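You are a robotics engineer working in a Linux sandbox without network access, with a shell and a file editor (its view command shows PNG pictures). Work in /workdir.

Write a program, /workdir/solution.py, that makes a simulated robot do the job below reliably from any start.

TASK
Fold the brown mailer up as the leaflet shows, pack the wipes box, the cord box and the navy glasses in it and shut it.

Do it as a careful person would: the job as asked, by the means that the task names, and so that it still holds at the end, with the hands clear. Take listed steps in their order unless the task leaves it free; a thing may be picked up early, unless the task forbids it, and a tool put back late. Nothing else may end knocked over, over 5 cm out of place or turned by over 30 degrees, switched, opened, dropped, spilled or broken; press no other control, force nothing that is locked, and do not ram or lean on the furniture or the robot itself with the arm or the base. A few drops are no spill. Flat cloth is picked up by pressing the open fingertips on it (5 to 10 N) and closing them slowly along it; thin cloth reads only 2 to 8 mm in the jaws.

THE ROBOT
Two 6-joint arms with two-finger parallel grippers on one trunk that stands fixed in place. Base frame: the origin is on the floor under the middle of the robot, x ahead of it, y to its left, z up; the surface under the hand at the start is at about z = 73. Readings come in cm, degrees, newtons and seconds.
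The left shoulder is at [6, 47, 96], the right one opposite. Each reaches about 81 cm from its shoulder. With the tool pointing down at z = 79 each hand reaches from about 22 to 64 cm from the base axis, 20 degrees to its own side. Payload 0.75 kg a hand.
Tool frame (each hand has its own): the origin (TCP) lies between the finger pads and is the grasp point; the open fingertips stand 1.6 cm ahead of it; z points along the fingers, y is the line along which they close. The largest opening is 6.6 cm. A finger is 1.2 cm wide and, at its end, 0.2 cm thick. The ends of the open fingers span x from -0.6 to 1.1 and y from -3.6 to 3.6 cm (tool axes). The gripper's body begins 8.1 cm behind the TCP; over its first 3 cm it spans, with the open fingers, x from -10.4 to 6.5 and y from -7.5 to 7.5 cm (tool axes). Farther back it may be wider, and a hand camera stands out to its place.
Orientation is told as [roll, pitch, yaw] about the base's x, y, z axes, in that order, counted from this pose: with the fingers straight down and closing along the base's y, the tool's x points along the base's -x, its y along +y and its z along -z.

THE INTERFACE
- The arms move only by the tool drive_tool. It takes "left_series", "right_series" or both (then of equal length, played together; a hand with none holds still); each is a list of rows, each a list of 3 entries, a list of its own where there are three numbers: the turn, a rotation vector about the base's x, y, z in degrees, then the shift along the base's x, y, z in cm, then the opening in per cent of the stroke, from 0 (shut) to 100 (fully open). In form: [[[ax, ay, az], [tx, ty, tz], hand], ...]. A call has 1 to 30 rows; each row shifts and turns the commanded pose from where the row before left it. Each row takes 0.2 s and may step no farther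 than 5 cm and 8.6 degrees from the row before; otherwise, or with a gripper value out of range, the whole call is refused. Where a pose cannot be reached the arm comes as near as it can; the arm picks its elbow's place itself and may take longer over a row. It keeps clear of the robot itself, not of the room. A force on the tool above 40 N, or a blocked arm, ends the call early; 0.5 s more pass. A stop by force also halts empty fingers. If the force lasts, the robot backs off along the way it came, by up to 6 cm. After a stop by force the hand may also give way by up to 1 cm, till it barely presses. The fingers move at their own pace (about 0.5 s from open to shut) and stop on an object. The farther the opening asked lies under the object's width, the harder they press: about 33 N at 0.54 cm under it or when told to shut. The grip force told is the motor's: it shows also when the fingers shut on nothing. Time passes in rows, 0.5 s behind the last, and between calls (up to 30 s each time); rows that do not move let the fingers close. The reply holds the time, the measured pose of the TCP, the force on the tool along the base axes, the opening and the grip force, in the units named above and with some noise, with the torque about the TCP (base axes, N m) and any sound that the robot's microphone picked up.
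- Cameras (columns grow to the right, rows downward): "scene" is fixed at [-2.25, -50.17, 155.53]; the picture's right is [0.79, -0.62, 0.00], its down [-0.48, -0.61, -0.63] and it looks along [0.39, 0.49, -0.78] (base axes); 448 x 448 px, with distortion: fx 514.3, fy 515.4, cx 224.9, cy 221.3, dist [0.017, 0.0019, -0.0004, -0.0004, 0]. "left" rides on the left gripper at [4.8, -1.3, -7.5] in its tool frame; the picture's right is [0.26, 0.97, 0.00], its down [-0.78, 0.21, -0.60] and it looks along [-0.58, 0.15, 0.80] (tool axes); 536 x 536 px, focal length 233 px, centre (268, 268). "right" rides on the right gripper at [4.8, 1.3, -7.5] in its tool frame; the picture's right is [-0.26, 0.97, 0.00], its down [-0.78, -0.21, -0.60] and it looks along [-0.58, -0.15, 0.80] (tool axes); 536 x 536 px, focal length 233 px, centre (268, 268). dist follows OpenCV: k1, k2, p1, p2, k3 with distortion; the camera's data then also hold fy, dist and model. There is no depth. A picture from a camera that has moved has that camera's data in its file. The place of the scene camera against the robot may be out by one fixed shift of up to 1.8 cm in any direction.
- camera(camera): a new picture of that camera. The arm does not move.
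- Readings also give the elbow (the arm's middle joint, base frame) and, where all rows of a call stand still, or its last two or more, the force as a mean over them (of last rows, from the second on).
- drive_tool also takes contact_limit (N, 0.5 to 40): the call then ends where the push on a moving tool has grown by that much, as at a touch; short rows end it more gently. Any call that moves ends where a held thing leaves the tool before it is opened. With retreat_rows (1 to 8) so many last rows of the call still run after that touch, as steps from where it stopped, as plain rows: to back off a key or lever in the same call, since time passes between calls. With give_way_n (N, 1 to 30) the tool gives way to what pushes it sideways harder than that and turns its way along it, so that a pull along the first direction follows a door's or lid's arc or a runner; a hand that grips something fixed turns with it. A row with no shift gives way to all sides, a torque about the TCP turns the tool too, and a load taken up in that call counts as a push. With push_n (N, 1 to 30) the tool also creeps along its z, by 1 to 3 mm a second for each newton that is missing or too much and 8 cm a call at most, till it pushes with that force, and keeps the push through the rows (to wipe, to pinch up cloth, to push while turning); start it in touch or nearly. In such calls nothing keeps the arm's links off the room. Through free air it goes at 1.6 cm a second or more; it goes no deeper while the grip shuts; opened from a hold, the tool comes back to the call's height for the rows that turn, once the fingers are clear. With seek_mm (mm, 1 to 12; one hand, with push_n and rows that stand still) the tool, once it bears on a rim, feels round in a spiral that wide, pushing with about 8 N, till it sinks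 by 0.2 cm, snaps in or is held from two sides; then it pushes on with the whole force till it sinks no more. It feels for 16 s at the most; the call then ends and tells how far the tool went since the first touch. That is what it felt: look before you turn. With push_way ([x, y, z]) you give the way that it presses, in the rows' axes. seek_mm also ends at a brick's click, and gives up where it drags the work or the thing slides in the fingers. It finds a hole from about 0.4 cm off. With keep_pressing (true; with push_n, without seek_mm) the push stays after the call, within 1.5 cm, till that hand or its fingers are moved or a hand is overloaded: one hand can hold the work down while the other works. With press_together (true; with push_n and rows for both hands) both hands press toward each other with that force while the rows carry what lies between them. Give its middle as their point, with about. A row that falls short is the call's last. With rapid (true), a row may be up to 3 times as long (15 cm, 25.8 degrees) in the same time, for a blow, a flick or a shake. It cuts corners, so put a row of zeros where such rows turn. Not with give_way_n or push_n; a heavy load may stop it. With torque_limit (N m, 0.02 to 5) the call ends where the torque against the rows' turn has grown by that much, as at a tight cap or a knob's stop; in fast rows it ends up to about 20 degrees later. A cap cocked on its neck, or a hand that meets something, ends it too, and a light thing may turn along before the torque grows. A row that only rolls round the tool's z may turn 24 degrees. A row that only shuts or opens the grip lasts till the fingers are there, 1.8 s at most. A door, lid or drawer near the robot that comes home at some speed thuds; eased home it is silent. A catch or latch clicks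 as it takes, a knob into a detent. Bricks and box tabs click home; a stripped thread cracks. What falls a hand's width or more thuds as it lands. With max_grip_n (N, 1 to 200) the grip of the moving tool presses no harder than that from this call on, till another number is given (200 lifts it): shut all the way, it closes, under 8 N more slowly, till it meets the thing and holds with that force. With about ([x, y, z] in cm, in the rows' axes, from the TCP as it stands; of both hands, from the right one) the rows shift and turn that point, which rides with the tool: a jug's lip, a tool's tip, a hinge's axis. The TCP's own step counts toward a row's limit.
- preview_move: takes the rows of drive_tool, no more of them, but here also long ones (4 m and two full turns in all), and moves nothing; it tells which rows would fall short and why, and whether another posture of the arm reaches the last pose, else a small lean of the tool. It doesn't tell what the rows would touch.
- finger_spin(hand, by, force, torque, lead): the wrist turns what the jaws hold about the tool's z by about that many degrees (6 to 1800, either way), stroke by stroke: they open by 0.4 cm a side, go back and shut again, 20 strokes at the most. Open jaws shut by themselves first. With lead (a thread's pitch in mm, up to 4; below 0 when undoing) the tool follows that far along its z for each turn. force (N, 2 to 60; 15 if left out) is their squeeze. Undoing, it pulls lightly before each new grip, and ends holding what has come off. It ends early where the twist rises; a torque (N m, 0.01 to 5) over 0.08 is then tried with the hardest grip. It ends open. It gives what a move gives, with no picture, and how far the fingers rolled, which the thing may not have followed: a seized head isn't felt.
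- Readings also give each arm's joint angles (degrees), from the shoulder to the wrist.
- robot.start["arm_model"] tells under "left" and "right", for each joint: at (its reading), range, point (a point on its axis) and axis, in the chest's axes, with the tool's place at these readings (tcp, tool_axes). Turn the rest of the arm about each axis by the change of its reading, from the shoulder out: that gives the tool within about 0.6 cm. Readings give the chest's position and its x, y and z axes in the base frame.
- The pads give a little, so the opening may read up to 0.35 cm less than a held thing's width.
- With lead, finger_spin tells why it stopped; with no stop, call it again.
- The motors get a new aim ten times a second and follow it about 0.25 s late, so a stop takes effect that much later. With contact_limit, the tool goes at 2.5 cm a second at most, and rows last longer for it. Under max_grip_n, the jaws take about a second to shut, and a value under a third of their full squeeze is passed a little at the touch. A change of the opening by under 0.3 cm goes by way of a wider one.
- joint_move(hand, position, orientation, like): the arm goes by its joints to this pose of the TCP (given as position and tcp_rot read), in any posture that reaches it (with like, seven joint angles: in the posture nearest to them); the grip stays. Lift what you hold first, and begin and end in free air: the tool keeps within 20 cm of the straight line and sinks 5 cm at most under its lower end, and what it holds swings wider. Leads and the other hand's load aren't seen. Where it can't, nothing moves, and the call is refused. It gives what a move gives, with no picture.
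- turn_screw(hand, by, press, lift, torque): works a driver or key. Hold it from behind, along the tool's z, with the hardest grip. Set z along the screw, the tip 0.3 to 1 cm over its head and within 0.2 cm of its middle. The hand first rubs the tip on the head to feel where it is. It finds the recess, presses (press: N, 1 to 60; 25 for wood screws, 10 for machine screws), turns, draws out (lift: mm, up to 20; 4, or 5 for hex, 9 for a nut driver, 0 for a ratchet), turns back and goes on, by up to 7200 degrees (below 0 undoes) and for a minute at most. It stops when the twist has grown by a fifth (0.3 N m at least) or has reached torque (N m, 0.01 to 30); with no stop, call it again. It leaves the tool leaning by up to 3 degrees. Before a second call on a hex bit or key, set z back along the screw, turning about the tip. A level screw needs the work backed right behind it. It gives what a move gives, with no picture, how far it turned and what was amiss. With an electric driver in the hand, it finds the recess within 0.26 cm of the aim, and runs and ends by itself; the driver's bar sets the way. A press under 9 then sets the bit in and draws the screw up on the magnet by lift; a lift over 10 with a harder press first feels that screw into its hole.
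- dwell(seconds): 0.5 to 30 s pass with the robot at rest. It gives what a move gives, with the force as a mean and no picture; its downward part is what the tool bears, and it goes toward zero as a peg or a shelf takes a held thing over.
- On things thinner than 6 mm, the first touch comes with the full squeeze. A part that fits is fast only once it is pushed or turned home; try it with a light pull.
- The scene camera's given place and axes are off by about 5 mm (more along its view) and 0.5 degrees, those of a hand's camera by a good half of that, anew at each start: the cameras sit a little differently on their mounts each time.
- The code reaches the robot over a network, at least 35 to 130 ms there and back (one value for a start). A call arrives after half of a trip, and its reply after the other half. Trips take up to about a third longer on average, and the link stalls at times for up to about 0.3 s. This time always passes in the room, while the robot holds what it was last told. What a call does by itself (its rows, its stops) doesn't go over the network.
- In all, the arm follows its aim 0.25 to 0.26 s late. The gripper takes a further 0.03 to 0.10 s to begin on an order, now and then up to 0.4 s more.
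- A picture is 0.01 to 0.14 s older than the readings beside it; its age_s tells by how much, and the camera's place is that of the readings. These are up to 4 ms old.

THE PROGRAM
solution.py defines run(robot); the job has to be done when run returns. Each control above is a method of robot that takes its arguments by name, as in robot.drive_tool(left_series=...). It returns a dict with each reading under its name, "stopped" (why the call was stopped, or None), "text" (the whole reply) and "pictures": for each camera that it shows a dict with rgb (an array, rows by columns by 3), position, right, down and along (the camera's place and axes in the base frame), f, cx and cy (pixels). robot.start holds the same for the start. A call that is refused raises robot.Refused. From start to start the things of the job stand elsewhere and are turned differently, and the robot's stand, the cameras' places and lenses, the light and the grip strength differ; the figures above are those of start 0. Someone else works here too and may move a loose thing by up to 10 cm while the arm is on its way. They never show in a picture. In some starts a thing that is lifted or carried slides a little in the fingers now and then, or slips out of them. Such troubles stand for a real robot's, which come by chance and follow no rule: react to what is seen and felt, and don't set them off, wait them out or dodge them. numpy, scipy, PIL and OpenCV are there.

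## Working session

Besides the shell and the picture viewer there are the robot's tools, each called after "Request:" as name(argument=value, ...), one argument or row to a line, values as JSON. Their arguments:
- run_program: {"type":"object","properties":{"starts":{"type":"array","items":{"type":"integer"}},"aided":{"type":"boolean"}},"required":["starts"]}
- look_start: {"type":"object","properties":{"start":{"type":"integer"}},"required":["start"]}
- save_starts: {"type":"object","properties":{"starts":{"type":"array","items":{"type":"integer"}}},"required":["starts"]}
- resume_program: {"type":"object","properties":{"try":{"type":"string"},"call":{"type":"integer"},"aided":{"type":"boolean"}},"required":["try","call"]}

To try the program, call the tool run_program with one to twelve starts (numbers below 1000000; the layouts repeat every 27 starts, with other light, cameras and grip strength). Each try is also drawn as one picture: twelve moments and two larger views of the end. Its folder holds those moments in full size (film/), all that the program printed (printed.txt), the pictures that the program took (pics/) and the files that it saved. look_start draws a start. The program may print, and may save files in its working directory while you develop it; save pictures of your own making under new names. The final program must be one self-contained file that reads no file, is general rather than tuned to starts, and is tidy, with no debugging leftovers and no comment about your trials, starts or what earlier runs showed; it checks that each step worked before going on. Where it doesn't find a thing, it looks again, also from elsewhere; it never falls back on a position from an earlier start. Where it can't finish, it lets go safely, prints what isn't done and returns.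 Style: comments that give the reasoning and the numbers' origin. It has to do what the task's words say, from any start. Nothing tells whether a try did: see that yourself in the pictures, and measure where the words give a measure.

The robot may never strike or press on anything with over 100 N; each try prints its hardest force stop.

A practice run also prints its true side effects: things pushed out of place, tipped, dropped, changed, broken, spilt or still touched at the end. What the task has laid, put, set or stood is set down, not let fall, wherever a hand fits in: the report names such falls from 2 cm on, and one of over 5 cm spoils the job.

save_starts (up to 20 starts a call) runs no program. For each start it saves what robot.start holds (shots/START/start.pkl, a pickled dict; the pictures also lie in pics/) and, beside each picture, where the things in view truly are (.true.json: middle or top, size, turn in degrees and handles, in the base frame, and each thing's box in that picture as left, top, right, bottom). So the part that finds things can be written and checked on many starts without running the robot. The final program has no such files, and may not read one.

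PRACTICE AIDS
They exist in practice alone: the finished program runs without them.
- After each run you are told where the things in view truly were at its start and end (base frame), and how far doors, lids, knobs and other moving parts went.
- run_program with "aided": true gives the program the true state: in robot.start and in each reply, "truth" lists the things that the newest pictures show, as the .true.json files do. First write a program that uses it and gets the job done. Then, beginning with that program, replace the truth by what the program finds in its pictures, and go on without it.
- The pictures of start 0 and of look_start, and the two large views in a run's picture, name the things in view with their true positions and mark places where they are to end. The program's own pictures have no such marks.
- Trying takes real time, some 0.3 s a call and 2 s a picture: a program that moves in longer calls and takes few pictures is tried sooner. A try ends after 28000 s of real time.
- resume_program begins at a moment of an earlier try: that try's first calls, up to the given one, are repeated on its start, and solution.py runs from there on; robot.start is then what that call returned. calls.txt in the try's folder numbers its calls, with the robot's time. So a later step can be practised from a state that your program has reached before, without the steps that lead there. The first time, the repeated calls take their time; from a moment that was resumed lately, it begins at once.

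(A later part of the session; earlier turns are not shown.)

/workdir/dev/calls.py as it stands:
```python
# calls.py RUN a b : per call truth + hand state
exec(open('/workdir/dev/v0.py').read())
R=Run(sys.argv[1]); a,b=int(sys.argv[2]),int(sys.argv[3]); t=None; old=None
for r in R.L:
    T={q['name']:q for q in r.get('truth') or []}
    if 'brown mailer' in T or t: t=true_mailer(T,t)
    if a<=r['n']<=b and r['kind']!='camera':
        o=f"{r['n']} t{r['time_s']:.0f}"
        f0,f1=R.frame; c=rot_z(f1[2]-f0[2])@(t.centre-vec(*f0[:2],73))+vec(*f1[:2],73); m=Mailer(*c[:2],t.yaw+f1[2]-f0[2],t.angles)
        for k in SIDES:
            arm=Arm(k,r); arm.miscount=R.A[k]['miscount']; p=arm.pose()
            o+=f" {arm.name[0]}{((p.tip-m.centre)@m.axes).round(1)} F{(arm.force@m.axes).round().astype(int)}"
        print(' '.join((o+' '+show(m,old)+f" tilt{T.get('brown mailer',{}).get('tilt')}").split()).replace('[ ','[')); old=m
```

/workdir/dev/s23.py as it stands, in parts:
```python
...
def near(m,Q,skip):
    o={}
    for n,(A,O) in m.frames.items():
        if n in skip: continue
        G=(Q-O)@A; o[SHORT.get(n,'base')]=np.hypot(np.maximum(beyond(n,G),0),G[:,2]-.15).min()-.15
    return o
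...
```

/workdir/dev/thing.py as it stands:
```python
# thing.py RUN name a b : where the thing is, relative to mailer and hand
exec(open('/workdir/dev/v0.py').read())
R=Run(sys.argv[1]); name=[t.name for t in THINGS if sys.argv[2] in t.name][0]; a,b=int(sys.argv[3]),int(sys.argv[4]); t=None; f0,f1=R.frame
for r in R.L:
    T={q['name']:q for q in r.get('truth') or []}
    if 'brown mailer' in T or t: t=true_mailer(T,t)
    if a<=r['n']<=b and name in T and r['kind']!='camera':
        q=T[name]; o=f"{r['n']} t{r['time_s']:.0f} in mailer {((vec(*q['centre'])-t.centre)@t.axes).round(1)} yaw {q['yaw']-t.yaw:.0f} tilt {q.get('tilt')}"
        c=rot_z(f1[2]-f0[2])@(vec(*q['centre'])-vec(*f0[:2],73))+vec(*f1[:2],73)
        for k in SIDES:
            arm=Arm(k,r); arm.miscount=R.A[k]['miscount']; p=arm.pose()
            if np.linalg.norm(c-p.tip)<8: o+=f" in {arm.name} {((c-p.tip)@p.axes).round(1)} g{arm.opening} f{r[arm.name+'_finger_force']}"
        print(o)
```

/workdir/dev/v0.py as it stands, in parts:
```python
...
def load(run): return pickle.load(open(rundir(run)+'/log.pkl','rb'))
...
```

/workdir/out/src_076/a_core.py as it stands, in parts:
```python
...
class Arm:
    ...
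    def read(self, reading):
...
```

```bash
cd /workdir && cat src/c_3things.py; cat dev/wrap.py dev/e52.py dev/e53.py mk; grep -n "route" runs/076_start36/rep.txt | tail -8 | cut -c1-200
```

```text
# ---------------------------------------------------------------- finding the things

def corners_of(thing, place, margin=0.0):
    half = vec(*thing.size[:2]) / 2 + margin
    return np.array(list(itertools.product(*zip(-half, half), (0, thing.size[2])))) @ rot_z(place.yaw).T + place.foot


def stencil_of(thing, yaw, slant, cell, half):
    """The thing as it shows on a level plane through its top, from a camera at that slant."""
    def cells(points):
        return ((points[:, :2] - points[:, 2:] * slant) / cell + half)[:, ::-1]

    shape = np.zeros((2 * half + 1,) * 2, np.uint8)
    if thing is GLASSES:
        # Half of the front, from the bridge round one rim and its hinge. It is arched and lies aslant.
        line = np.array([(0, 1.1), (0.9, 1.0), (1.5, 1.85), (2.6, 2.25), (4.2, 2.2), (5.7, 1.5), (6.7, 1.45), (5.9, 1.3),
                         (5.9, 0.2), (5.4, -1.3), (4.5, -2.05), (3.4, -2.25), (2.25, -1.85), (1.3, -0.75), (0.9, 1.0)])
        x, y = np.vstack([line[::-1] * (-1, 1), line]).T
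        frame = cells(np.c_[x, y, -0.07 * x - 0.02 * x ** 2] @ rot_z(yaw).T)
        cv2.polylines(shape, [np.round(frame * 8).astype(np.int32)], False, 255, 1, cv2.LINE_AA, 3)
    else:
        paint(shape, cells(corners_of(thing, Place(-thing.size[2] * Z, yaw))))
    around = grown(shape, 5) & (shape == 0)
    return np.float32(shape / shape.sum() - around / around.sum())


def spot_thing(view, thing):
    """Whether a thing is seen whole in a picture, and its place if at least a part of it shows."""
    cell, half, height = 0.2, 42, 2.05 if thing is GLASSES else thing.size[2]
    xs, ys = np.arange(6, 84, cell), np.arange(-66, 54, cell)
    points = lattice(xs, ys, TABLE + height)
    slants = (view.place - points)[..., :2] / (view.place[2] - TABLE - height)
    seen = sample(view.likeness(thing), view.project(points)) * (np.linalg.norm(slants, axis=2) < 1.5)
    if thing is not GLASSES:
        seen = cv2.morphologyEx(seen, cv2.MORPH_CLOSE, disc(5))     # fills in the white print
    _, _, blobs, middles = cv2.connectedComponentsWithStats(grown(seen > 0.5, 4).astype(np.uint8))
    best = 0.0, None
    for area, (column, row) in zip(blobs[1:, 4] * cell ** 2, middles[1:].astype(int)):
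        top, left = row - half - 15, column - half - 15
        if not 30 < area < 250 or min(top, left) < 0 or row + half >= len(xs) or column + half >= len(ys):
            continue
        patch = seen[top:row + half + 16, left:column + half + 16]
        for yaw in range(0, 360 if thing is GLASSES else 180, 2):
            stencil = stencil_of(thing, yaw, slants[row, column], cell, half)
            _, score, _, (j, i) = cv2.minMaxLoc(cv2.matchTemplate(patch, stencil, cv2.TM_CCORR))
            if score > best[0]:
                best = score, Place(vec(xs[top + i + half], ys[left + j + half], TABLE), yaw)
    score, place = best
    if score < 0.15:
        return False, None
    if thing is GLASSES:
        return score > 0.36, place
    return score > 0.75 and sample(view.clear, view.project(corners_of(thing, place))).mean() > 0.85, place


def lies_inside(view, thing, mailer):
    """Whether a picture shows a thing within the tray's walls: a sixth of a box's top, or a part of the glasses' frame."""
    cell, height = 0.1, CARD + WIPES.size[2] + 2.0 * (thing is GLASSES)
    points = lattice(np.arange(-4.8, 4.8, cell), np.arange(-8.8, 8.8, cell), height) @ mailer.axes.T + mailer.centre
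    return sample(view.likeness(thing), view.project(points)).sum() * cell ** 2 > (2.5 if thing is GLASSES else 6)


class Ground:
    """A map of the table top, half a centimetre to the cell."""
    CELL = 0.5
    XS, YS = np.arange(10, 80, CELL), np.arange(-60, 55, CELL)

    def __init__(self, views, mailer, places):
        points = lattice(self.XS, self.YS, TABLE)
        bare = shown = marked = 0
        for view in views:
            pixels, colours = view.project(points), view.colours()
            # Shadows are soft, while things as pale as the table still have sharp edges.
            sharp = cv2.morphologyEx(cv2.GaussianBlur(colours[..., 1], (0, 0), 1), cv2.MORPH_GRADIENT, np.ones((5, 5)))
            colours, clear = sample(colours, pixels), sample(view.clear, pixels) > 0.99
            steep = np.linalg.norm((points - view.place)[..., :2], axis=2) < view.place[2] - TABLE
            marked = marked + (clear & steep) * (grown(clear & (sample(sharp, pixels) > 0.2), 2) - 0.55)
            grey = clear & (np.ptp(colours, axis=2) < 0.13)
            if grey.any():
                bare = bare + (grey & (abs(colours[..., 1] - np.median(colours[grey, 1]) + 0.2) < 0.45))
                shown = shown + clear
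        bare = (bare >= 0.5 * shown) & (shown >= 2)
        own = self.cover(mailer.corners()) | self.cover([corners_of(*item, 2.0) for item in places.items()])
        # The table's top is convex, so it is the hull of the wide bare patches round the blank.
        self.table = np.zeros(bare.shape, np.uint8)
        _, patches = cv2.connectedComponents(grown(~grown(~bare, 4), 4).astype(np.uint8))
        beside = np.setdiff1d(patches[grown(own, 2) & (points[..., 0] > mailer.centre[0])], 0)
        paint(self.table, np.argwhere(np.isin(patches, beside) | self.cover(mailer.corners()[2:5]))[:, ::-1])
        self.table = self.table > 0
        marked = ~grown(~grown((marked > 0) & ~grown(own, 4) & ~grown(~self.table, 4), 3), 4)
        self.clutter = grown(~grown(~self.table | (bare & ~marked) | grown(own, 3), 2), 2)

    def cover(self, bodies):
        """The cells under convex bodies."""
        mask = np.zeros((len(self.XS), len(self.YS)), np.uint8)
        for corners in bodies:
            paint(mask, (corners[:, 1::-1] - (self.YS[0], self.XS[0])) / self.CELL)
        return mask > 0

    def room_for(self, corners, taken):
        """The points, a centimetre apart, at which a body keeps off the taken cells."""
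        stencil = np.zeros((41, 41), np.uint8)
        paint(stencil, corners[:, 1::-1] / self.CELL + 20)
        free = cv2.dilate(taken.astype(np.uint8), stencil, borderValue=1) == 0
        return lattice(self.XS, self.YS, TABLE)[::2, ::2][free[::2, ::2]]

# ================= dev only =================
import pickle, base64, zlib, traceback, time
np.set_printoptions(precision=2,suppress=True,linewidth=200)
class Spy:
    def __init__(s,robot,n0=0):
        s.r=robot; s.start=robot.start; s.Refused=robot.Refused; s.n=n0; s.log=[]; s.seen={}; s.true=None; s.shown=None; s.note(robot.start,'start'); s.job=None; s.states={}
        s.lines=[]; s.looks=[]; s.frame=None; s.t=0; s.steps=[]
    def note(s,r,kind):
        s.cur={q['name']:q for q in r.get('truth') or []}; s.seen.update(s.cur)
        if 'brown mailer' in s.cur or s.true: s.true=true_mailer(s.cur,s.true)
        d=dict(r,kind=kind,n=s.n); d['pictures']={k:{**p,'rgb':None} for k,p in (r.get('pictures') or {}).items()}; s.log.append(d); return d
    def __getattr__(s,name):
        f=getattr(s.r,name)
        def g(**kw):
            r=f(**kw); s.n+=1; d=s.note(r,name); s.t=r.get('time_s',s.t)
            if s.job: d['goal']={k:tuple(a.goal) for k,a in s.job.arms.items()}
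            if name!='camera':
                ex=[l[:170] for l in r['text'].split('\n') if not l.startswith(('left_','right_','chest','time_s')) and 'joints allow' not in l and 'stops so far' not in l]
                if ex: s.lines.append(f'  # {s.n} {ex}')
            return r
        return g
    def mine(s,c,yaw):
        t,m=s.frame; return rot_z(m[2]-t[2])@(vec(*c[:2],73)-vec(*t[:2],73))+vec(*m[:2],73),yaw+m[2]-t[2]
    def truth(s):
        if not s.true or not s.frame: return None
        c,y=s.mine(s.true.centre,s.true.yaw); return Mailer(*c[:2],y,s.true.angles)
    def save(s):
        pickle.dump(s.log,open('log.pkl','wb')); pickle.dump(s.states,open('states.pkl','wb')); pickle.dump((s.frame,s.looks),open('looks.pkl','wb')); open('rep.txt','w').write('\n'.join(s.lines)+'\n')
SPY=None
def flat(m): return m and (*m.centre[:2],m.yaw,dict(m.angles))
def snap():
    j=SPY.job
    SPY.states[SPY.n]=zlib.compress(pickle.dumps(({k:{**a.__dict__,'goal':tuple(a.goal)} for k,a in j.arms.items()},flat(j.mailer),flat(SPY.true),SPY.frame,j.ground and j.ground.__dict__,
        {t.name:tuple(p) for t,p in j.places.items()},{k:v for k,v in j.__dict__.items() if k not in('rig','arms','mailer','ground','places','seen','source')})))
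def restore(j):
    if 'STATE' not in globals(): return False
    A,M,T,SPY.frame,G,P,O=pickle.loads(zlib.decompress(base64.b64decode(STATE)))
    for k in A: j.arms[k].__dict__.update(A[k]); j.arms[k].goal=Pose(*j.arms[k].goal)
    j.mailer=j.seen=Mailer(*M); j.__dict__.update(O); j.places={t:Place(*P[t.name]) for t in THINGS if t.name in P}
    if T: SPY.true=true_mailer(SPY.cur,Mailer(*T))
    if G: j.ground=Ground.__new__(Ground); j.ground.__dict__.update(G)
    return True
def rep(tag,*sides):
    tag=re.sub(r"Thing\(name=|, size.*?\)\)|, array\(\[\[(.|\n)*\]\].*\)(?=\))|np.float64|array",'',tag)
    m=SPY.job.mailer or Mailer(0,0,0); c,M=m.centre,m.axes; o=f'{SPY.n} {tag}:'
    if tag[:2] in('==','!!'): o=f'{SPY.n} {tag} t{SPY.t:.0f}'; SPY.steps.append(tag)
    snap()
    for k in sides:
        a=SPY.job.arms[k]; p=a.pose()
        o+=f" {a.name[0]} p{((p.tip-c)@M).round(1)} e{((p.tip-a.goal.tip)@M).round(1)} F{(a.force@M).round().astype(int)} g{a.opening}"
    t=SPY.truth()
    if t:
        tilt=SPY.seen['brown mailer']['tilt']; s=SPY.shown; x=show(t,s)
        if s and np.linalg.norm(s.centre-t.centre)<.15 and abs(s.yaw-t.yaw)<.8: x=x[x.index(')')+1:]; t=Mailer(*s.centre[:2],s.yaw,t.angles)
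        o+=' | '+x+(f' tilt{tilt}' if tilt else '')
        SPY.shown=t.folded({n:a for n,a in s.angles.items() if abs(a-t.angles[n])<=1.5}) if s else t
    SPY.lines.append(' '.join(o.split()).replace('[ ','['))
def DEV(l): SPY.lines.append(f"cal {len(l['traces'])} {len(l['agreeing'])}")
def DEV_FRAME(job):
    if SPY.true: SPY.frame=flat(SPY.true)[:3],flat(job.mailer)[:3]
    rep('calibrated')
def DEV_ROUTE(l):
    if l['least']>5: SPY.lines.append(f"  route risk {l['least']:.0f} {NAME[l['side']]}")
def DEV_THING(thing,place):
    o=f'{thing.name} at {place.foot[:2]} {place.yaw:.0f}'
    if thing.name in SPY.seen and SPY.frame:
        q=SPY.seen[thing.name]; c,y=SPY.mine(q['centre'],q['yaw']); o+=f' err {(place.foot-c)[:2]} {wrap(place.yaw-y,180):.0f}'
    SPY.lines.append(f'  {SPY.n} {o}')
_view=Hands.view
def view(self,side):
    v=_view(self,side); v.n=SPY.n; return v
Hands.view=view
_track=globals().get('track'); CHEAT=False
def track(views,expected,before,*a,**k):
    t=SPY.truth(); t0=time.time(); m=t if CHEAT else _track(views,expected,before,*a,**k)
    SPY.looks.append(dict(n=SPY.n,views=[v.n for v in views],expected=flat(expected),before=flat(before),true=flat(t),found=flat(m),step=SPY.steps[-1:],a=a,k=k,tilt=SPY.seen.get('brown mailer',{}).get('tilt')))
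    if CHEAT or not m: rep('look')
    elif t: rep(f'look fit{FIT[0]:.2f} err({(m.centre-t.centre)[0]:.1f},{(m.centre-t.centre)[1]:.1f},{m.yaw-t.yaw:.0f}) '+' '.join(f'{SHORT[n]}{m.angles[n]-t.angles[n]:+.0f}' for n in CREASES if abs(m.angles[n]-t.angles[n])>4))
    else: rep(f'look fit{FIT[0]:.2f} '+show(m,before))
    return m
def run(robot):
    global SPY
    SPY=Spy(robot,globals().get('N0',0)); job=SPY.job=Job(SPY); t0=time.time(); end='END'
    try: main(job,restore(job))
    except Trouble as e: end='ABORT '+str(e)
    except Exception: end='CRASH '+traceback.format_exc()[-300:]
    rep(end); SPY.save()
    print(end,f'{SPY.t:.0f}s real {time.time()-t0:.0f}s;',' '.join(x[3:] for x in SPY.steps if not x.endswith(' 0')).replace('an arm was stopped','!')[:300])
FIT=[0]
def DEV_TRACK(l): FIT[0]=l['fit']
_survey=Job.survey
def survey(job):
    v=_survey(job); DEV_FRAME(job); return v
Job.survey=survey
def main(job,resumed):
    job.do()
def main(job,resumed):
    job.rig.clicks=len(job.seated)
    for side in (LEFT,RIGHT):
        if side not in job.seated: job.make_side(side)
    job.holds.clear(); job.look()
    for thing in THINGS: job.until(lambda _: thing not in job.places, job.pack, thing)
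    job.shut()
#!/bin/bash
# mk eNN [RUN_START CALL]
cat src/[a-y]_*.py dev/tr.py dev/wrap.py dev/$1.py > solution.py
if [ -n "$2" ]; then python3 - "$2" "$3" >> solution.py <<'Q'
import sys,pickle,glob,base64,zlib
r=(sys.argv[1]+'_*').split('_'); n=int(sys.argv[2])
S=pickle.load(open(glob.glob('runs/%03d_start%s/states.pkl'%(int(r[0]),r[1]))[0],'rb'))
print(f'N0={n}\nSTATE={base64.b64encode(S[n])!r}' if n in S else f'N0={n}')
if n not in S: print('NO STATE',sorted(S),file=sys.stderr)
Q
fi
python3 -c "compile(open('solution.py').read(),'s','exec')"
172:  route risk 8 left
```

```bash
cd /workdir && grep -n "" runs/076_start38/rep.txt | sed -n '1,14p' | cut -c1-200; grep -n "" runs/076_start38/rep.txt | grep -A40 "pack('cord" | head -48 | cut -c1-220; echo; grep -B6 -A4 "!!" runs/076_start39/rep.txt | cut -c1-260
```

```text
1:cal 16 14
2:25 calibrated: | M(32.5,-5.2,-7.1)
3:37 spot (1, 1) cost 0.0: |
4:37 == lift_lid(1,) 0 t50 |
5:39 dragged: l p[4.3 18.7 0.3] e[-0.2 -0.1 -0. ] F[3 -4 9] g0.0 r p[8.1 -5.1 0.5] e[0.7 -0.3 0.2] F[-1 -9 16] g0.0 | M(31.7,0.2,0.6)
6:47 look fit0.86 err(-0.0,0.1,0) : |
7:51 held: r p[10.2 1.3 0.6] e[0.2 0.2 0.2] F[-1 -1 24] g0.0 |
8:53 look fit0.86 err(-0.0,-0.1,0) : |
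9:57 touch: l p[17.9 8.4 0.6] e[-0.1 -0. 0.1] F[-1 0 2] g6.6 |
10:59 up: l p[15. 8.4 5.6] e[-0.2 0.2 -0. ] F[9 2 1] g6.6 | l=43 wL=7
11:65 look fit0.93 err(0.0,-0.1,0) : | l=14 wL=0
12:65 == raise_back(1,) 0 t108 |
13:69 held: r p[-1.6 -2.8 0.6] e[-0.1 0.1 0.2] F[-2 -4 22] g0.0 |
14:71 look fit0.90 err(-0.0,-0.1,0) : |
137:424 == pack('cord box',) 0 t850 |
138:  426 cord box at [64.8  9.4] 90 err [ 0.07 -0.06] 2
139:  428 cord box at [64.8  9.4] 84 err [ 0.07 -0.06] -4
140:428 aside Place(foot=([57., 14., 73.]), yaw=84): |
141:  434 cord box at [64.8  9.4] 90 err [ 0.07 -0.16] 2
142:434 == pack('cord box',) 1 t877 | M(37.1,0.9,12.9)
143:440 look fit0.86 err(-0.0,0.1,-0) tL-5 iL+5 iR+4: |
144:  442 cord box at [64.8  9.6] 84 err [0.07 0.04] -4
145:  444 cord box at [64.8  9.4] 90 err [ 0.07 -0.16] 2
146:444 aside Place(foot=([58., 14., 73.]), yaw=90): |
147:  450 cord box at [65.2  9.6] 90 err [0.17 0.05] 3
148:450 == pack('cord box',) 2 t912 |
149:454 dragged: l p[1.7 8.6 7.2] e[-0. -0.1 -0.1] F[-6 2 11] g0.0 r p[-2.7 -8.2 7.1] e[-0.5 0.5 -0.2] F[3 1 5] g0.0 | M(37.7,0.7,8.0)
150:461 look fit0.85 err(0.0,0.2,-0) tL-4 iL+4 tR-5 iR+5: |
151:464 dragged: l p[1.4 10.2 6.1] e[1.1 1.1 -1.2] F[-1 1 0] g0.0 r p[-2.6 -8.1 7.2] e[-0.6 0.4 -0.2] F[4 1 7] g0.0 | M(38.3,0.5,2.1)
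152:471 look fit0.85 err(-0.0,0.2,0) tL-4 iL+4 tR-5 iR+5: | M(38.2,0.2,1.9) tR=95
153:477 look fit0.85 err(-0.0,0.2,0) tL-4 iL+4 tR-5 iR+5: |
154:  479 cord box at [65.2  9.6] 90 err [0.17 0.05] 3
155:  481 cord box at [65.2  9.6] 84 err [0.17 0.05] -3
156:481 aside Place(foot=([57., 14., 73.]), yaw=84): |
157:  487 cord box at [65.2  9.4] 90 err [-0.04 -0.25] 3
158:487 == pack('cord box',) 3 t983 | M(36.7,0.5,10.9)
159:493 look fit0.86 err(-0.0,0.1,-0) tL-4 iL+4 tR-5 iR+5: |
160:  495 cord box at [65.2  9.6] 84 err [-0.04 -0.05] -3
161:  497 cord box at [65.4  9.6] 90 err [ 0.16 -0.05] 3
162:497 aside Place(foot=([58., 14., 73.]), yaw=90): |
163:  route risk 50 left
164:  507 cord box at [65.4  9.6] 84 err [ 0.06 -0.05] -3
165:507 ABORT the step 'pack' failed 4 times: |

  397 cord box at [55.4 23.6] 100 err [ 0.22 -0.62] 3
400 hover True [0. 0.2]: |
  400 cord box at [55.4 23.6] 100 err [ 0.22 -0.62] 3
403 grip: l p[16.9 24.5 0.5] e[-0. -0. -0.1] F[-2 1 1] g4.46 |
407 look fit0.80 err(-0.0,0.0,-0) iL+5 tR-5 iR+5: |
  # 411 ['stopped in row 11 (left hand): the held thing left the tool; the commanded pose is now the measured one']
411 !! an arm was stopped t877 l p[0.6 2.8 2.1] e[0. 0. 0.] F[-1 1 5] g2.98 r p[1.4 -17.5 21.4] e[0. 0. 0.] F[0 0 0] g6.59 | M(39.1,-1.8,0.4)
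421 look fit0.85 err(-0.0,-0.1,-0) tL-4 iL+4 tR-5 iR+5: |
421 == pack('cord box',) 1 t892 |
427 look fit0.85 err(-0.0,-0.0,-0) tL-4 iL+4 tR-5 iR+5: |
427 == pack('navy glasses',) 0 t900 |
--
432 hover True [0. 0.]: |
  432 navy glasses at [ 31.4 -33.6] 2 err [-0.12 -0.01] -0
435 hover True [0. 0.]: |
  435 navy glasses at [ 31.4 -33.6] 2 err [-0.12 -0.01] -0
440 grip: r p[-4.8 -31.4 0.8] e[0.2 0.1 -0.1] F[-1 0 1] g4.52 |
  # 441 ['stopped in row 5 (right hand): the held thing left the tool; the commanded pose is now the measured one']
441 !! an arm was stopped t925 l p[1.7 17.3 21.5] e[0. 0. 0.] F[0 0 1] g6.5 r p[-4.7 -31.3 8.1] e[0. 0. 0.] F[1 -1 0] g2.55 |
449 look fit0.85 err(0.0,-0.1,-0) tL-4 iL+4 tR-5 iR+5: |
449 == pack('navy glasses',) 1 t936 |
455 look fit0.85 err(0.0,-0.0,-0) tL-4 iL+4 tR-5 iR+5: |
  458 navy glasses at [ 33.  -34.8] 354 err [-0.08  0.04] 1
```

View /workdir/runs/076_start38/film.png

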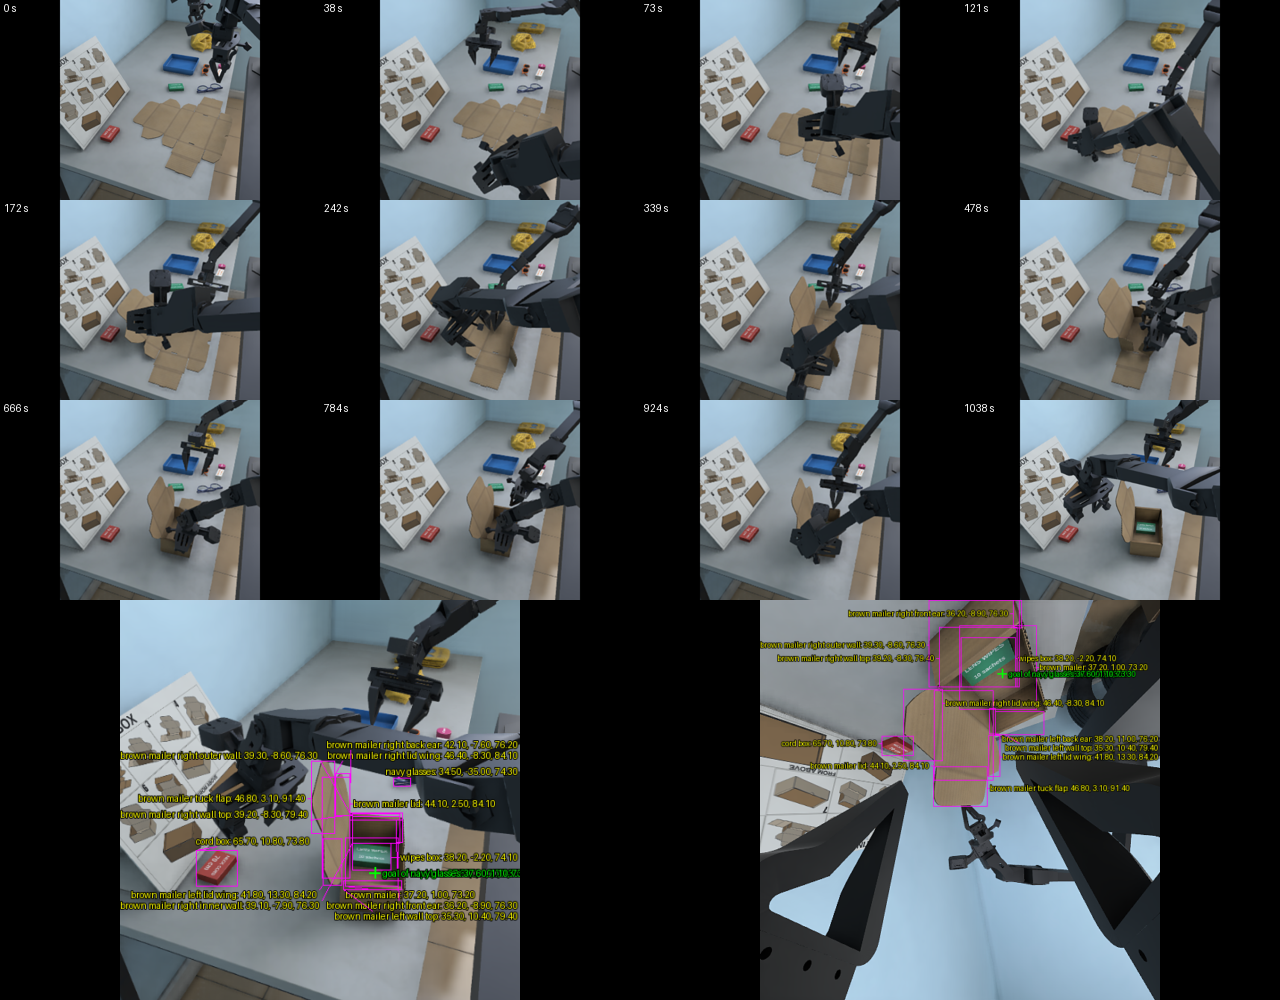

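```bash
cd /workdir && python3 dev/calls.py 76_38 428 434; python3 dev/thing.py 76_38 cord 428 434; python3 dev/calls.py 76_38 444 450;  python3 dev/thing.py 76_38 cord 444 450; for r in 076_start30 076_start36 076_start37 075_start27; do grep -B1 -A3 "aside" runs/$r/rep.txt | cut -c1-150 | head -14; done; python3 dev/thing.py 76_39 cord 403 412;python3 dev/thing.py 76_39 glasses 439 442
```

```text
429 t862 l[26.7 7.5 3.4] F[-3 1 0] r[0.8 -17.8 21.6] F[2 2 -1] M(38.8,0.7,2.0) f=86 b=88 l=-19 beL=89 feL=89 oL=90 tL=94 iL=85 beR=89 feR=89 oR=90 tR=94 iR=86 tilt0
430 t868 l[20.5 11. 0.7] F[2 -2 -1] r[0.2 -17.7 21.6] F[1 0 -1] M(38.2,0.6,6.0) tilt0
431 t869 l[20.7 10.8 3.9] F[3 -1 -2] r[0.1 -17.7 21.6] F[1 0 0] M(38.2,0.6,6.0) tilt0
432 t875 l[2.7 21.8 16.2] F[-3 0 0] r[-1. -18.1 21.7] F[1 0 0] M(37.0,0.9,12.9) tilt0
433 t877 l[19.2 12.4 18.1] F[-3 1 -1] r[-1. -18.1 21.7] F[0 0 -1] M(37.1,0.9,12.9) tilt0
429 t862 in mailer [26.3  7.8  0.8] yaw 86 tilt 0 in left [2.3 0.  1.4] g2.39 f0.1
430 t868 in mailer [27.4  6.1  0.8] yaw 82 tilt 0
431 t869 in mailer [27.4  6.1  0.8] yaw 82 tilt 0
432 t875 in mailer [28.9  2.3  0.8] yaw 75 tilt 0
433 t877 in mailer [28.9  2.3  0.8] yaw 75 tilt 0
445 t897 l[29.4 1.7 3.5] F[-3 3 1] r[-0.9 -18. 21.4] F[1 1 0] M(37.0,0.9,12.9) f=86 b=88 l=-18 beL=89 feL=89 oL=90 tL=94 iL=85 beR=89 feR=89 oR=90 tR=94 iR=86 tilt0
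446 t903 l[23.6 7.9 0.7] F[3 -2 -1] r[-0.9 -18. 21.5] F[1 1 -1] M(37.0,0.9,12.9) tilt0
447 t905 l[23.6 7.8 3.7] F[2 -1 -1] r[-0.9 -18. 21.5] F[1 1 -1] M(37.0,0.9,12.9) tilt0
448 t912 l[20. 11.9 17.4] F[1 0 -1] r[-0.9 -18. 21.5] F[1 0 0] M(37.1,0.9,12.9) tilt0
449 t912 l[19.5 12.2 18.3] F[0 -1 -2] r[-0.9 -18. 21.5] F[2 0 0] M(37.1,0.9,12.9) tilt0
445 t897 in mailer [28.9  2.3  0.8] yaw 75 tilt 0 in left [2.5 0.1 1.2] g2.45 f0.0
446 t903 in mailer [29.2  2.3  0.8] yaw 74 tilt 0 in left [-5.5  0.2  5.7] g2.45 f0.2
447 t905 in mailer [29.2  2.3  0.8] yaw 74 tilt 0
448 t912 in mailer [29.2  2.2  0.8] yaw 74 tilt 0
449 t912 in mailer [29.2  2.2  0.8] yaw 74 tilt 0
37 spot (-3, -1) cost 1.2: |
37 == move_aside('cord box') 0 t51 |
  39 cord box at [39.6 16.8] 78 err [0.02 0.16] 1
39 aside Place(foot=([54., 15., 73.]), yaw=48): |
42 hover True [0.2 -0.4]: |
  42 cord box at [39.8 16.4] 78 err [ 0.22 -0.24] 1
44 hover True [0. 0.]: |
--
  416 cord box at [54.2 15.4] 46 err [0.02 0.02] -2
416 aside Place(foot=([52., 15., 73.]), yaw=46): |
  420 cord box at [52.6 15.4] 50 err [0.12 0.12] 1
420 == pack('cord box',) 1 t869 | M(37.6,-3.7,3.0)
427 look fit0.85 err(-0.0,0.0,0) tL-5 iL+5 tR-5 iR+5: |
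37 spot (1, 1) cost 1.0: |
37 == move_aside('navy glasses') 0 t50 |
  39 navy glasses at [ 47.2 -14.8] 20 err [-0.14 -0.12] -0
39 aside Place(foot=([52., -19., 73.]), yaw=50): |
41 hover True [0. 0.]: |
  41 navy glasses at [ 47.2 -14.8] 20 err [-0.14 -0.12] -0
45 hover True [0. 0.]: |
--
  391 wipes box at [ 63.4 -21.4] 92 err [0.03 0.08] 1
391 aside Place(foot=([61., -24., 73.]), yaw=92): |
  395 wipes box at [ 61.  -24.4] 92 err [ 0.08 -0.27] 1
395 == pack('wipes box',) 1 t817 |
402 look fit0.87 err(-0.0,-0.0,-0) tL-5 iL+5 tR-5 iR+5: |
37 spot (5, 1) cost 1.9: |
37 == move_aside('cord box') 0 t52 |
  39 cord box at [57.4 24.4] 44 err [0.11 0.16] -1
39 aside Place(foot=([61., 27., 73.]), yaw=-1): |
41 hover True [0. 0.]: |
  41 cord box at [57.4 24.4] 46 err [0.11 0.16] 1
43 hover True [0. 0.]: |
--
  396 wipes box at [ 50.4 -14. ] 156 err [ 0.03 -0.04] -1
396 aside Place(foot=([49., -16., 73.]), yaw=156): |
  400 wipes box at [ 48.8 -15.8] 160 err [-0.04  0.04] 2
400 == pack('wipes box',) 1 t846 |
407 look fit0.86 err(-0.0,0.0,-0) tR-5 iR+13: |
37 spot (1, 1) cost 1.0: |
37 == move_aside('cord box') 0 t50 |
  39 cord box at [46.8 19.4] 28 err [-0.06  0.04] 0
39 aside Place(foot=([60., 19., 73.]), yaw=88): |
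43 hover True [0. 0.]: |
  43 cord box at [46.8 19.4] 30 err [-0.06  0.04] 2
46 hover True [0. 0.]: |
--
  414 wipes box at [ 59.4 -16.4] 112 err [0.09 0.16] 2
414 aside Place(foot=([56., -16., 73.]), yaw=112): |
  418 wipes box at [ 56.  -16.2] 112 err [0.19 0.06] 2
418 == pack('wipes box',) 1 t894 |
425 look fit0.87 err(-0.1,-0.0,0) iR+4: |
403 t863 in mailer [16.8 25.1  0.8] yaw 98 tilt 0 in left [ 0.5  0.  -0.5] g4.46 f6.0
404 t864 in mailer [16.7 25.2  7.6] yaw 98 tilt 0 in left [ 0.5  0.  -0.6] g4.45 f5.8
405 t870 in mailer [-2.2  3.   9.7] yaw 178 tilt 0 in left [ 0.4  0.  -0.5] g4.45 f5.8
408 t872 in mailer [-0.   3.4  8.8] yaw -181 tilt 0 in left [ 0.4  0.1 -0.5] g4.45 f6.1
409 t873 in mailer [-0.3  3.3  8.5] yaw 178 tilt 1 in left [ 0.5  0.1 -0.5] g4.45 f5.9
410 t874 in mailer [-0.3  3.2  8.9] yaw 178 tilt 0 in left [ 0.4  0.1 -0.5] g4.45 f5.6
411 t877 in mailer [-0.4  3.   1.1] yaw -180 tilt 0 in left [ 0.8 -0.7  0.7] g2.98 f1.1
412 t879 in mailer [-0.4  3.   1.1] yaw -181 tilt 0 in left [ 0.8 -0.7  0.8] g4.48 f0.0
439 t921 in mailer [ -8.1 -31.5   1.3] yaw 1 tilt 5 in right [ 2.9  0.2 -0.4] g6.59 f0.1
440 t923 in mailer [ -8.2 -31.5   1.3] yaw 1 tilt 5 in right [ 3.4 -0.1 -0.5] g4.52 f6.5
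441 t925 in mailer [ -6.6 -32.8   1.3] yaw -8 tilt 5 in right [ 1.9 -1.4  6.8] g2.55 f0.1
442 t927 in mailer [ -6.6 -32.8   1.3] yaw -8 tilt 5 in right [ 1.9 -1.5  6.8] g0.49 f0.1
```

```bash
cd /workdir && cat dev/dry2.py | head -120; ls shots | head -40 | tr '\n' ' '
```

```text
# whole job with a perfect robot. python3 dev/dry2.py y0 [verbose steps]
exec(open('/workdir/dev/chk.py').read())
exec(''.join(open(f).read() for f in sorted(glob.glob('/workdir/src/[cd]_*.py'))))
import time,re,pickle
Y0=float(sys.argv[1]); VERB=sys.argv[2:]; TAG=['']; LOW={}; LO={}; FX={}; ROWS=[0]
class FakeRig:
    def __init__(s,robot):
        s.arms={}; s.carrying=False; s.clicks=0
        for k in SIDES:
            a=s.arms[k]=Arm.__new__(Arm); a.side=k; a.name=NAME[k]; a.miscount=np.zeros(6); a.force=np.zeros(3); a.opening=4.5
            a.pose=lambda a=a:a.goal; a.goal=Mailer(0,0,0).pose(k,(36,27,17),aim(0,80),STROKE)
    def move(s,paths,pace=3,turn_pace=7,rest=0,**kw):
        paths={k:[p] if isinstance(p,Pose) else p for k,p in paths.items()}; ROWS[0]+=3+rest
        for i in range(max(map(len,paths.values()))):
            n=1
            for k,p in paths.items():
                a=s.arms[k]; g=p[min(i,len(p)-1)]; c=int(max(np.linalg.norm(g.tip-a.goal.tip)/pace,a.swing(a.goal,g)/turn_pace))+1; n=max(n,c)
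                for sh in np.linspace(0,1,min(c,6)+1)[1:]:
                    j=a.joints_for(a.between(a.goal,g,sh)); t=np.r_[j-JOINT_LOW,JOINT_HIGH-j,j[2]-14,j[4]-14]
                    if t.min()<LO.get(TAG[0],(2,))[0]: LO[TAG[0]]=(round(t.min()),NAME[k][0]+'123456123456ew'[t.argmin()],str(((g.tip-job.mailer.centre)).round()))
                    h=hand_points(k,a.between(a.goal,g,sh)); LOW.setdefault(TAG[0],[]).append(h[h[:,2]<76.2]); f=h[:,0]-.5*(h[:,2]-73); FX[TAG[0]]=max(FX.get(TAG[0],(0,)),(round(f.max(),1),str(h[f.argmax()].round())))
                if pace<1.1 and a.swing(a.goal,g)>60: print("SWING",TAG[0],round(a.swing(a.goal,g)))
                a.goal=g
            ROWS[0]+=n
            if any(v in TAG[0] for v in VERB):
                import io,contextlib
                b=io.StringIO()
                with contextlib.redirect_stdout(b): chk(str((s.arms[next(iter(paths))].goal.tip-job.mailer.centre).round(1)),job.mailer,{k:a.goal for k,a in s.arms.items()})
                l=b.getvalue(); bad=[m[0] for m in re.finditer(r'[\w+-]+/[a-z ]+=(-?[\d.]+)',l) if float(m[1])<(.5 if not m[0].startswith('fin') else -0.2)]+[m[0] for m in re.finditer(r'hands ([\d.]+) \S+',l) if float(m[1])<2]
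                if bad: print('   ',l.split(':')[0],*bad)
        return True
    def place(s,paths,within=0,**kw): ROWS[0]+=4*(within<.5); return s.move(paths,**kw)
Rig=FakeRig
def rep(t,*a):
    if t.startswith('=='): TAG[0]=re.sub(r'Thing\(name=|, size.*?\)\)','',t[3:])[:28]
    if any(v in TAG[0] for v in VERB): print('--',t[:40])
def DEV_ROUTE(l):
    if l['least']>3: print('route',TAG[0],NAME[l['side']],round(l['least'],1),[i for i,w in enumerate(l['ways']) if w is l['best']],(l['start'].tip-job.mailer.centre).round(),(l['end'].tip-job.mailer.centre).round(),'clear',round(job.clearance(l['side'],l['start']),1),round(job.clearance(l['side'],l['end']),1))
DEV_THING=lambda *a:0
track=lambda v,m,*b,**k:m
spot_thing=lambda v,t:(1,job.places[t])
Job.view=lambda s,k:None
Job.is_packed=lambda s,t,v:s.places.pop(t)
job=Job(None); job.mailer=Mailer(28,-13,33); t0=time.time()
job.places={WIPES:Place(vec(54,-24,73),100),CORD:Place(vec(54,26,73),20),GLASSES:Place(vec(34,-33,73),10)}
if "retry" in VERB:
    job.mailer=Mailer(38.5,Y0,0,{"front":88,"back":88,"lid":-18,**{(w+" ear",s):90 for w in("front","back") for s in SIDES},**dict(zip(strip(1),(52,41,68)))}); job.seated=set(); TAG[0]="retry"; job.roll_side(1,1); job.mailer=job.mailer.folded({"front":75,"back":77,**dict.fromkeys(strip(1),0)}); print("walls"); job.right_wall(1,"front",0); job.right_wall(1,"back",0); print(LO); sys.exit()
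job.fold_tray(Y0,1 if Y0>=-2 else -1); job.holds={}; job.look()
for thing in THINGS: job.until(lambda _: thing not in job.places, job.pack, thing)
job.shut()
for k,v in LO.items(): print('slack',k,*v)
print('fx',*[f'{k} {v[0]} {v[1]};' for k,v in FX.items() if v[0]>54])
pickle.dump(LOW,open('/workdir/out/low.pkl','wb'))
print('sim s',ROWS[0]*.2,'cpu',time.time()-t0)
0 1 10 11 12 13 14 15 16 17 18 19 2 20 21 22 23 24 25 26 3 4 5 6 7 8 9 
```

```bash
cd /workdir && python3 - <<'E'
import json,glob,collections,numpy as np
H=collections.defaultdict(list)
for s in range(27):
    T={}
    for f in glob.glob(f'shots/{s}/pics/*.true.json'):
        d=json.load(open(f)); d=d if isinstance(d,list) else d.get('things',d)
        for q in d: T[q['name']]=q
    if s==0: print(next(iter(T.values())))
    o=f'{s}:'
    for n in('wipes box','cord box','navy glasses'):
        if n not in T: o+=' ?'; continue
        c=np.array(T[n]['centre']); near=min(((np.hypot(*(np.array(q['centre'])-c)[:2]),m,q['size'][2]) for m,q in T.items() if q['size'][2]>5 and 'mailer' not in m and 'centre' in q),default=(99,'',0))
        o+=f' {n[:4]}({c[0]:.0f},{c[1]:.0f},{T[n]["yaw"]:.0f})'+(f'[{near[1][:12]} d{near[0]:.0f} h{near[2]:.0f}]' if near[0]<16 else '')
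    print(o)
    for m,q in T.items():
        if 'mailer' not in m: H[m].append(tuple(q['size']))
print({m:(len(v),v[0]) for m,v in H.items() if v[0][2]>4})
E
```

```text
{'name': 'brown mailer', 'centre': [28.3, -6.7, 73.1], 'size': [19.6, 10.3, 0.3], 'yaw': -79.0, 'tilt': 0, 'foot_top_z': [73.0, 73.3], 'box': [10, 0, 236, 104]}Traceback (most recent call last):
  File "<stdin>", line 12, in <module>
  File "<stdin>", line 12, in <genexpr>
IndexError: list index out of range
```

```bash
cd /workdir && cat > dev/lay.py <<'E'
import json,glob,collections,numpy as np
def layout(s):
    T={}
    for f in glob.glob(f'/workdir/shots/{s}/pics/*.true.json'):
        d=json.load(open(f)); d=d if isinstance(d,list) else d.get('things',d)
        for q in d: T[q['name']]=q
    return T
E
python3 - <<'E'
exec(open('dev/lay.py').read())
H=collections.defaultdict(list)
for s in range(27):
    T=layout(s); h=lambda q:q.get('foot_top_z',[0,0])[1]-73
    o=f'{s}:'
    for n in('wipes box','cord box','navy glasses'):
        if n not in T: o+=' ?'; continue
        c=np.array(T[n]['centre']); near=min(((np.hypot(*(np.array(q['centre'])-c)[:2]),m,h(q)) for m,q in T.items() if h(q)>5 and 'mailer' not in m and 'centre' in q),default=(99,'',0))
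        o+=f' {n[:4]}({c[0]:.0f},{c[1]:.0f},{T[n]["yaw"]:.0f})'+(f'[{near[1][:12]} d{near[0]:.0f} h{near[2]:.0f}]' if near[0]<16 else '')
    print(o)
    for m,q in T.items():
        if 'mailer' not in m: H[m].append(round(h(q),1))
print({m:(len(v),max(v)) for m,v in H.items() if max(v)>4})
E
```

```text
0: wipe(60,-17,110) cord(47,19,-152) navy(35,-34,35)
1: wipe(56,-20,22) cord(54,30,8) navy(35,-21,-18)
2: wipe(48,-18,-102) cord(51,30,-49) navy(32,-28,28)
3: wipe(52,-40,-166) ? navy(35,-41,-25)
4: wipe(61,-26,96) cord(61,24,-169) navy(37,-36,5)
5: wipe(57,-20,136) cord(58,21,0) navy(34,-27,-11)
6: wipe(53,-19,24) cord(55,23,107) navy(29,-20,15)
7: wipe(56,-18,157) cord(48,26,55) navy(29,-31,6)
8: wipe(55,-20,40) cord(47,28,165) navy(40,-30,19)
9: wipe(63,-22,90) cord(46,36,-56) navy(47,-15,19)
10: wipe(51,-13,-22) cord(57,25,-134) navy(36,-25,-1)
11: wipe(51,-30,26) cord(65,11,89) navy(34,-35,31)
12: wipe(52,-29,-30) cord(54,26,99) navy(32,-33,4)
13: wipe(66,-27,-81) cord(54,21,-30) navy(44,-34,-17)
14: wipe(54,-19,-115) cord(46,24,151) navy(42,-29,-3)
15: wipe(47,-26,-153) cord(59,27,-87) navy(30,-26,-26)
16: wipe(52,-21,-75) cord(50,31,-130) navy(30,-27,-22)
17: wipe(44,-27,149) cord(49,18,-164) navy(28,-29,24)
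18: wipe(57,-35,-42) cord(59,22,28) navy(40,-38,-15)
19: wipe(62,-21,-98) cord(54,32,-155) navy(40,-29,27)
20: wipe(56,-20,2) cord(47,31,-144) navy(31,-23,32)
21: wipe(54,-26,-55) cord(54,27,122) navy(31,-33,30)
22: wipe(45,-19,71) cord(54,28,144) navy(38,-29,-8)
23: wipe(56,-26,91) cord(59,29,92) navy(30,-23,-26)
24: wipe(51,-16,146) cord(42,28,-29) navy(38,-18,19)
25: wipe(47,-28,171) cord(53,22,-31) navy(31,-30,1)
26: wipe(58,-27,-100) cord(52,14,41) navy(42,-35,26)
{}
```

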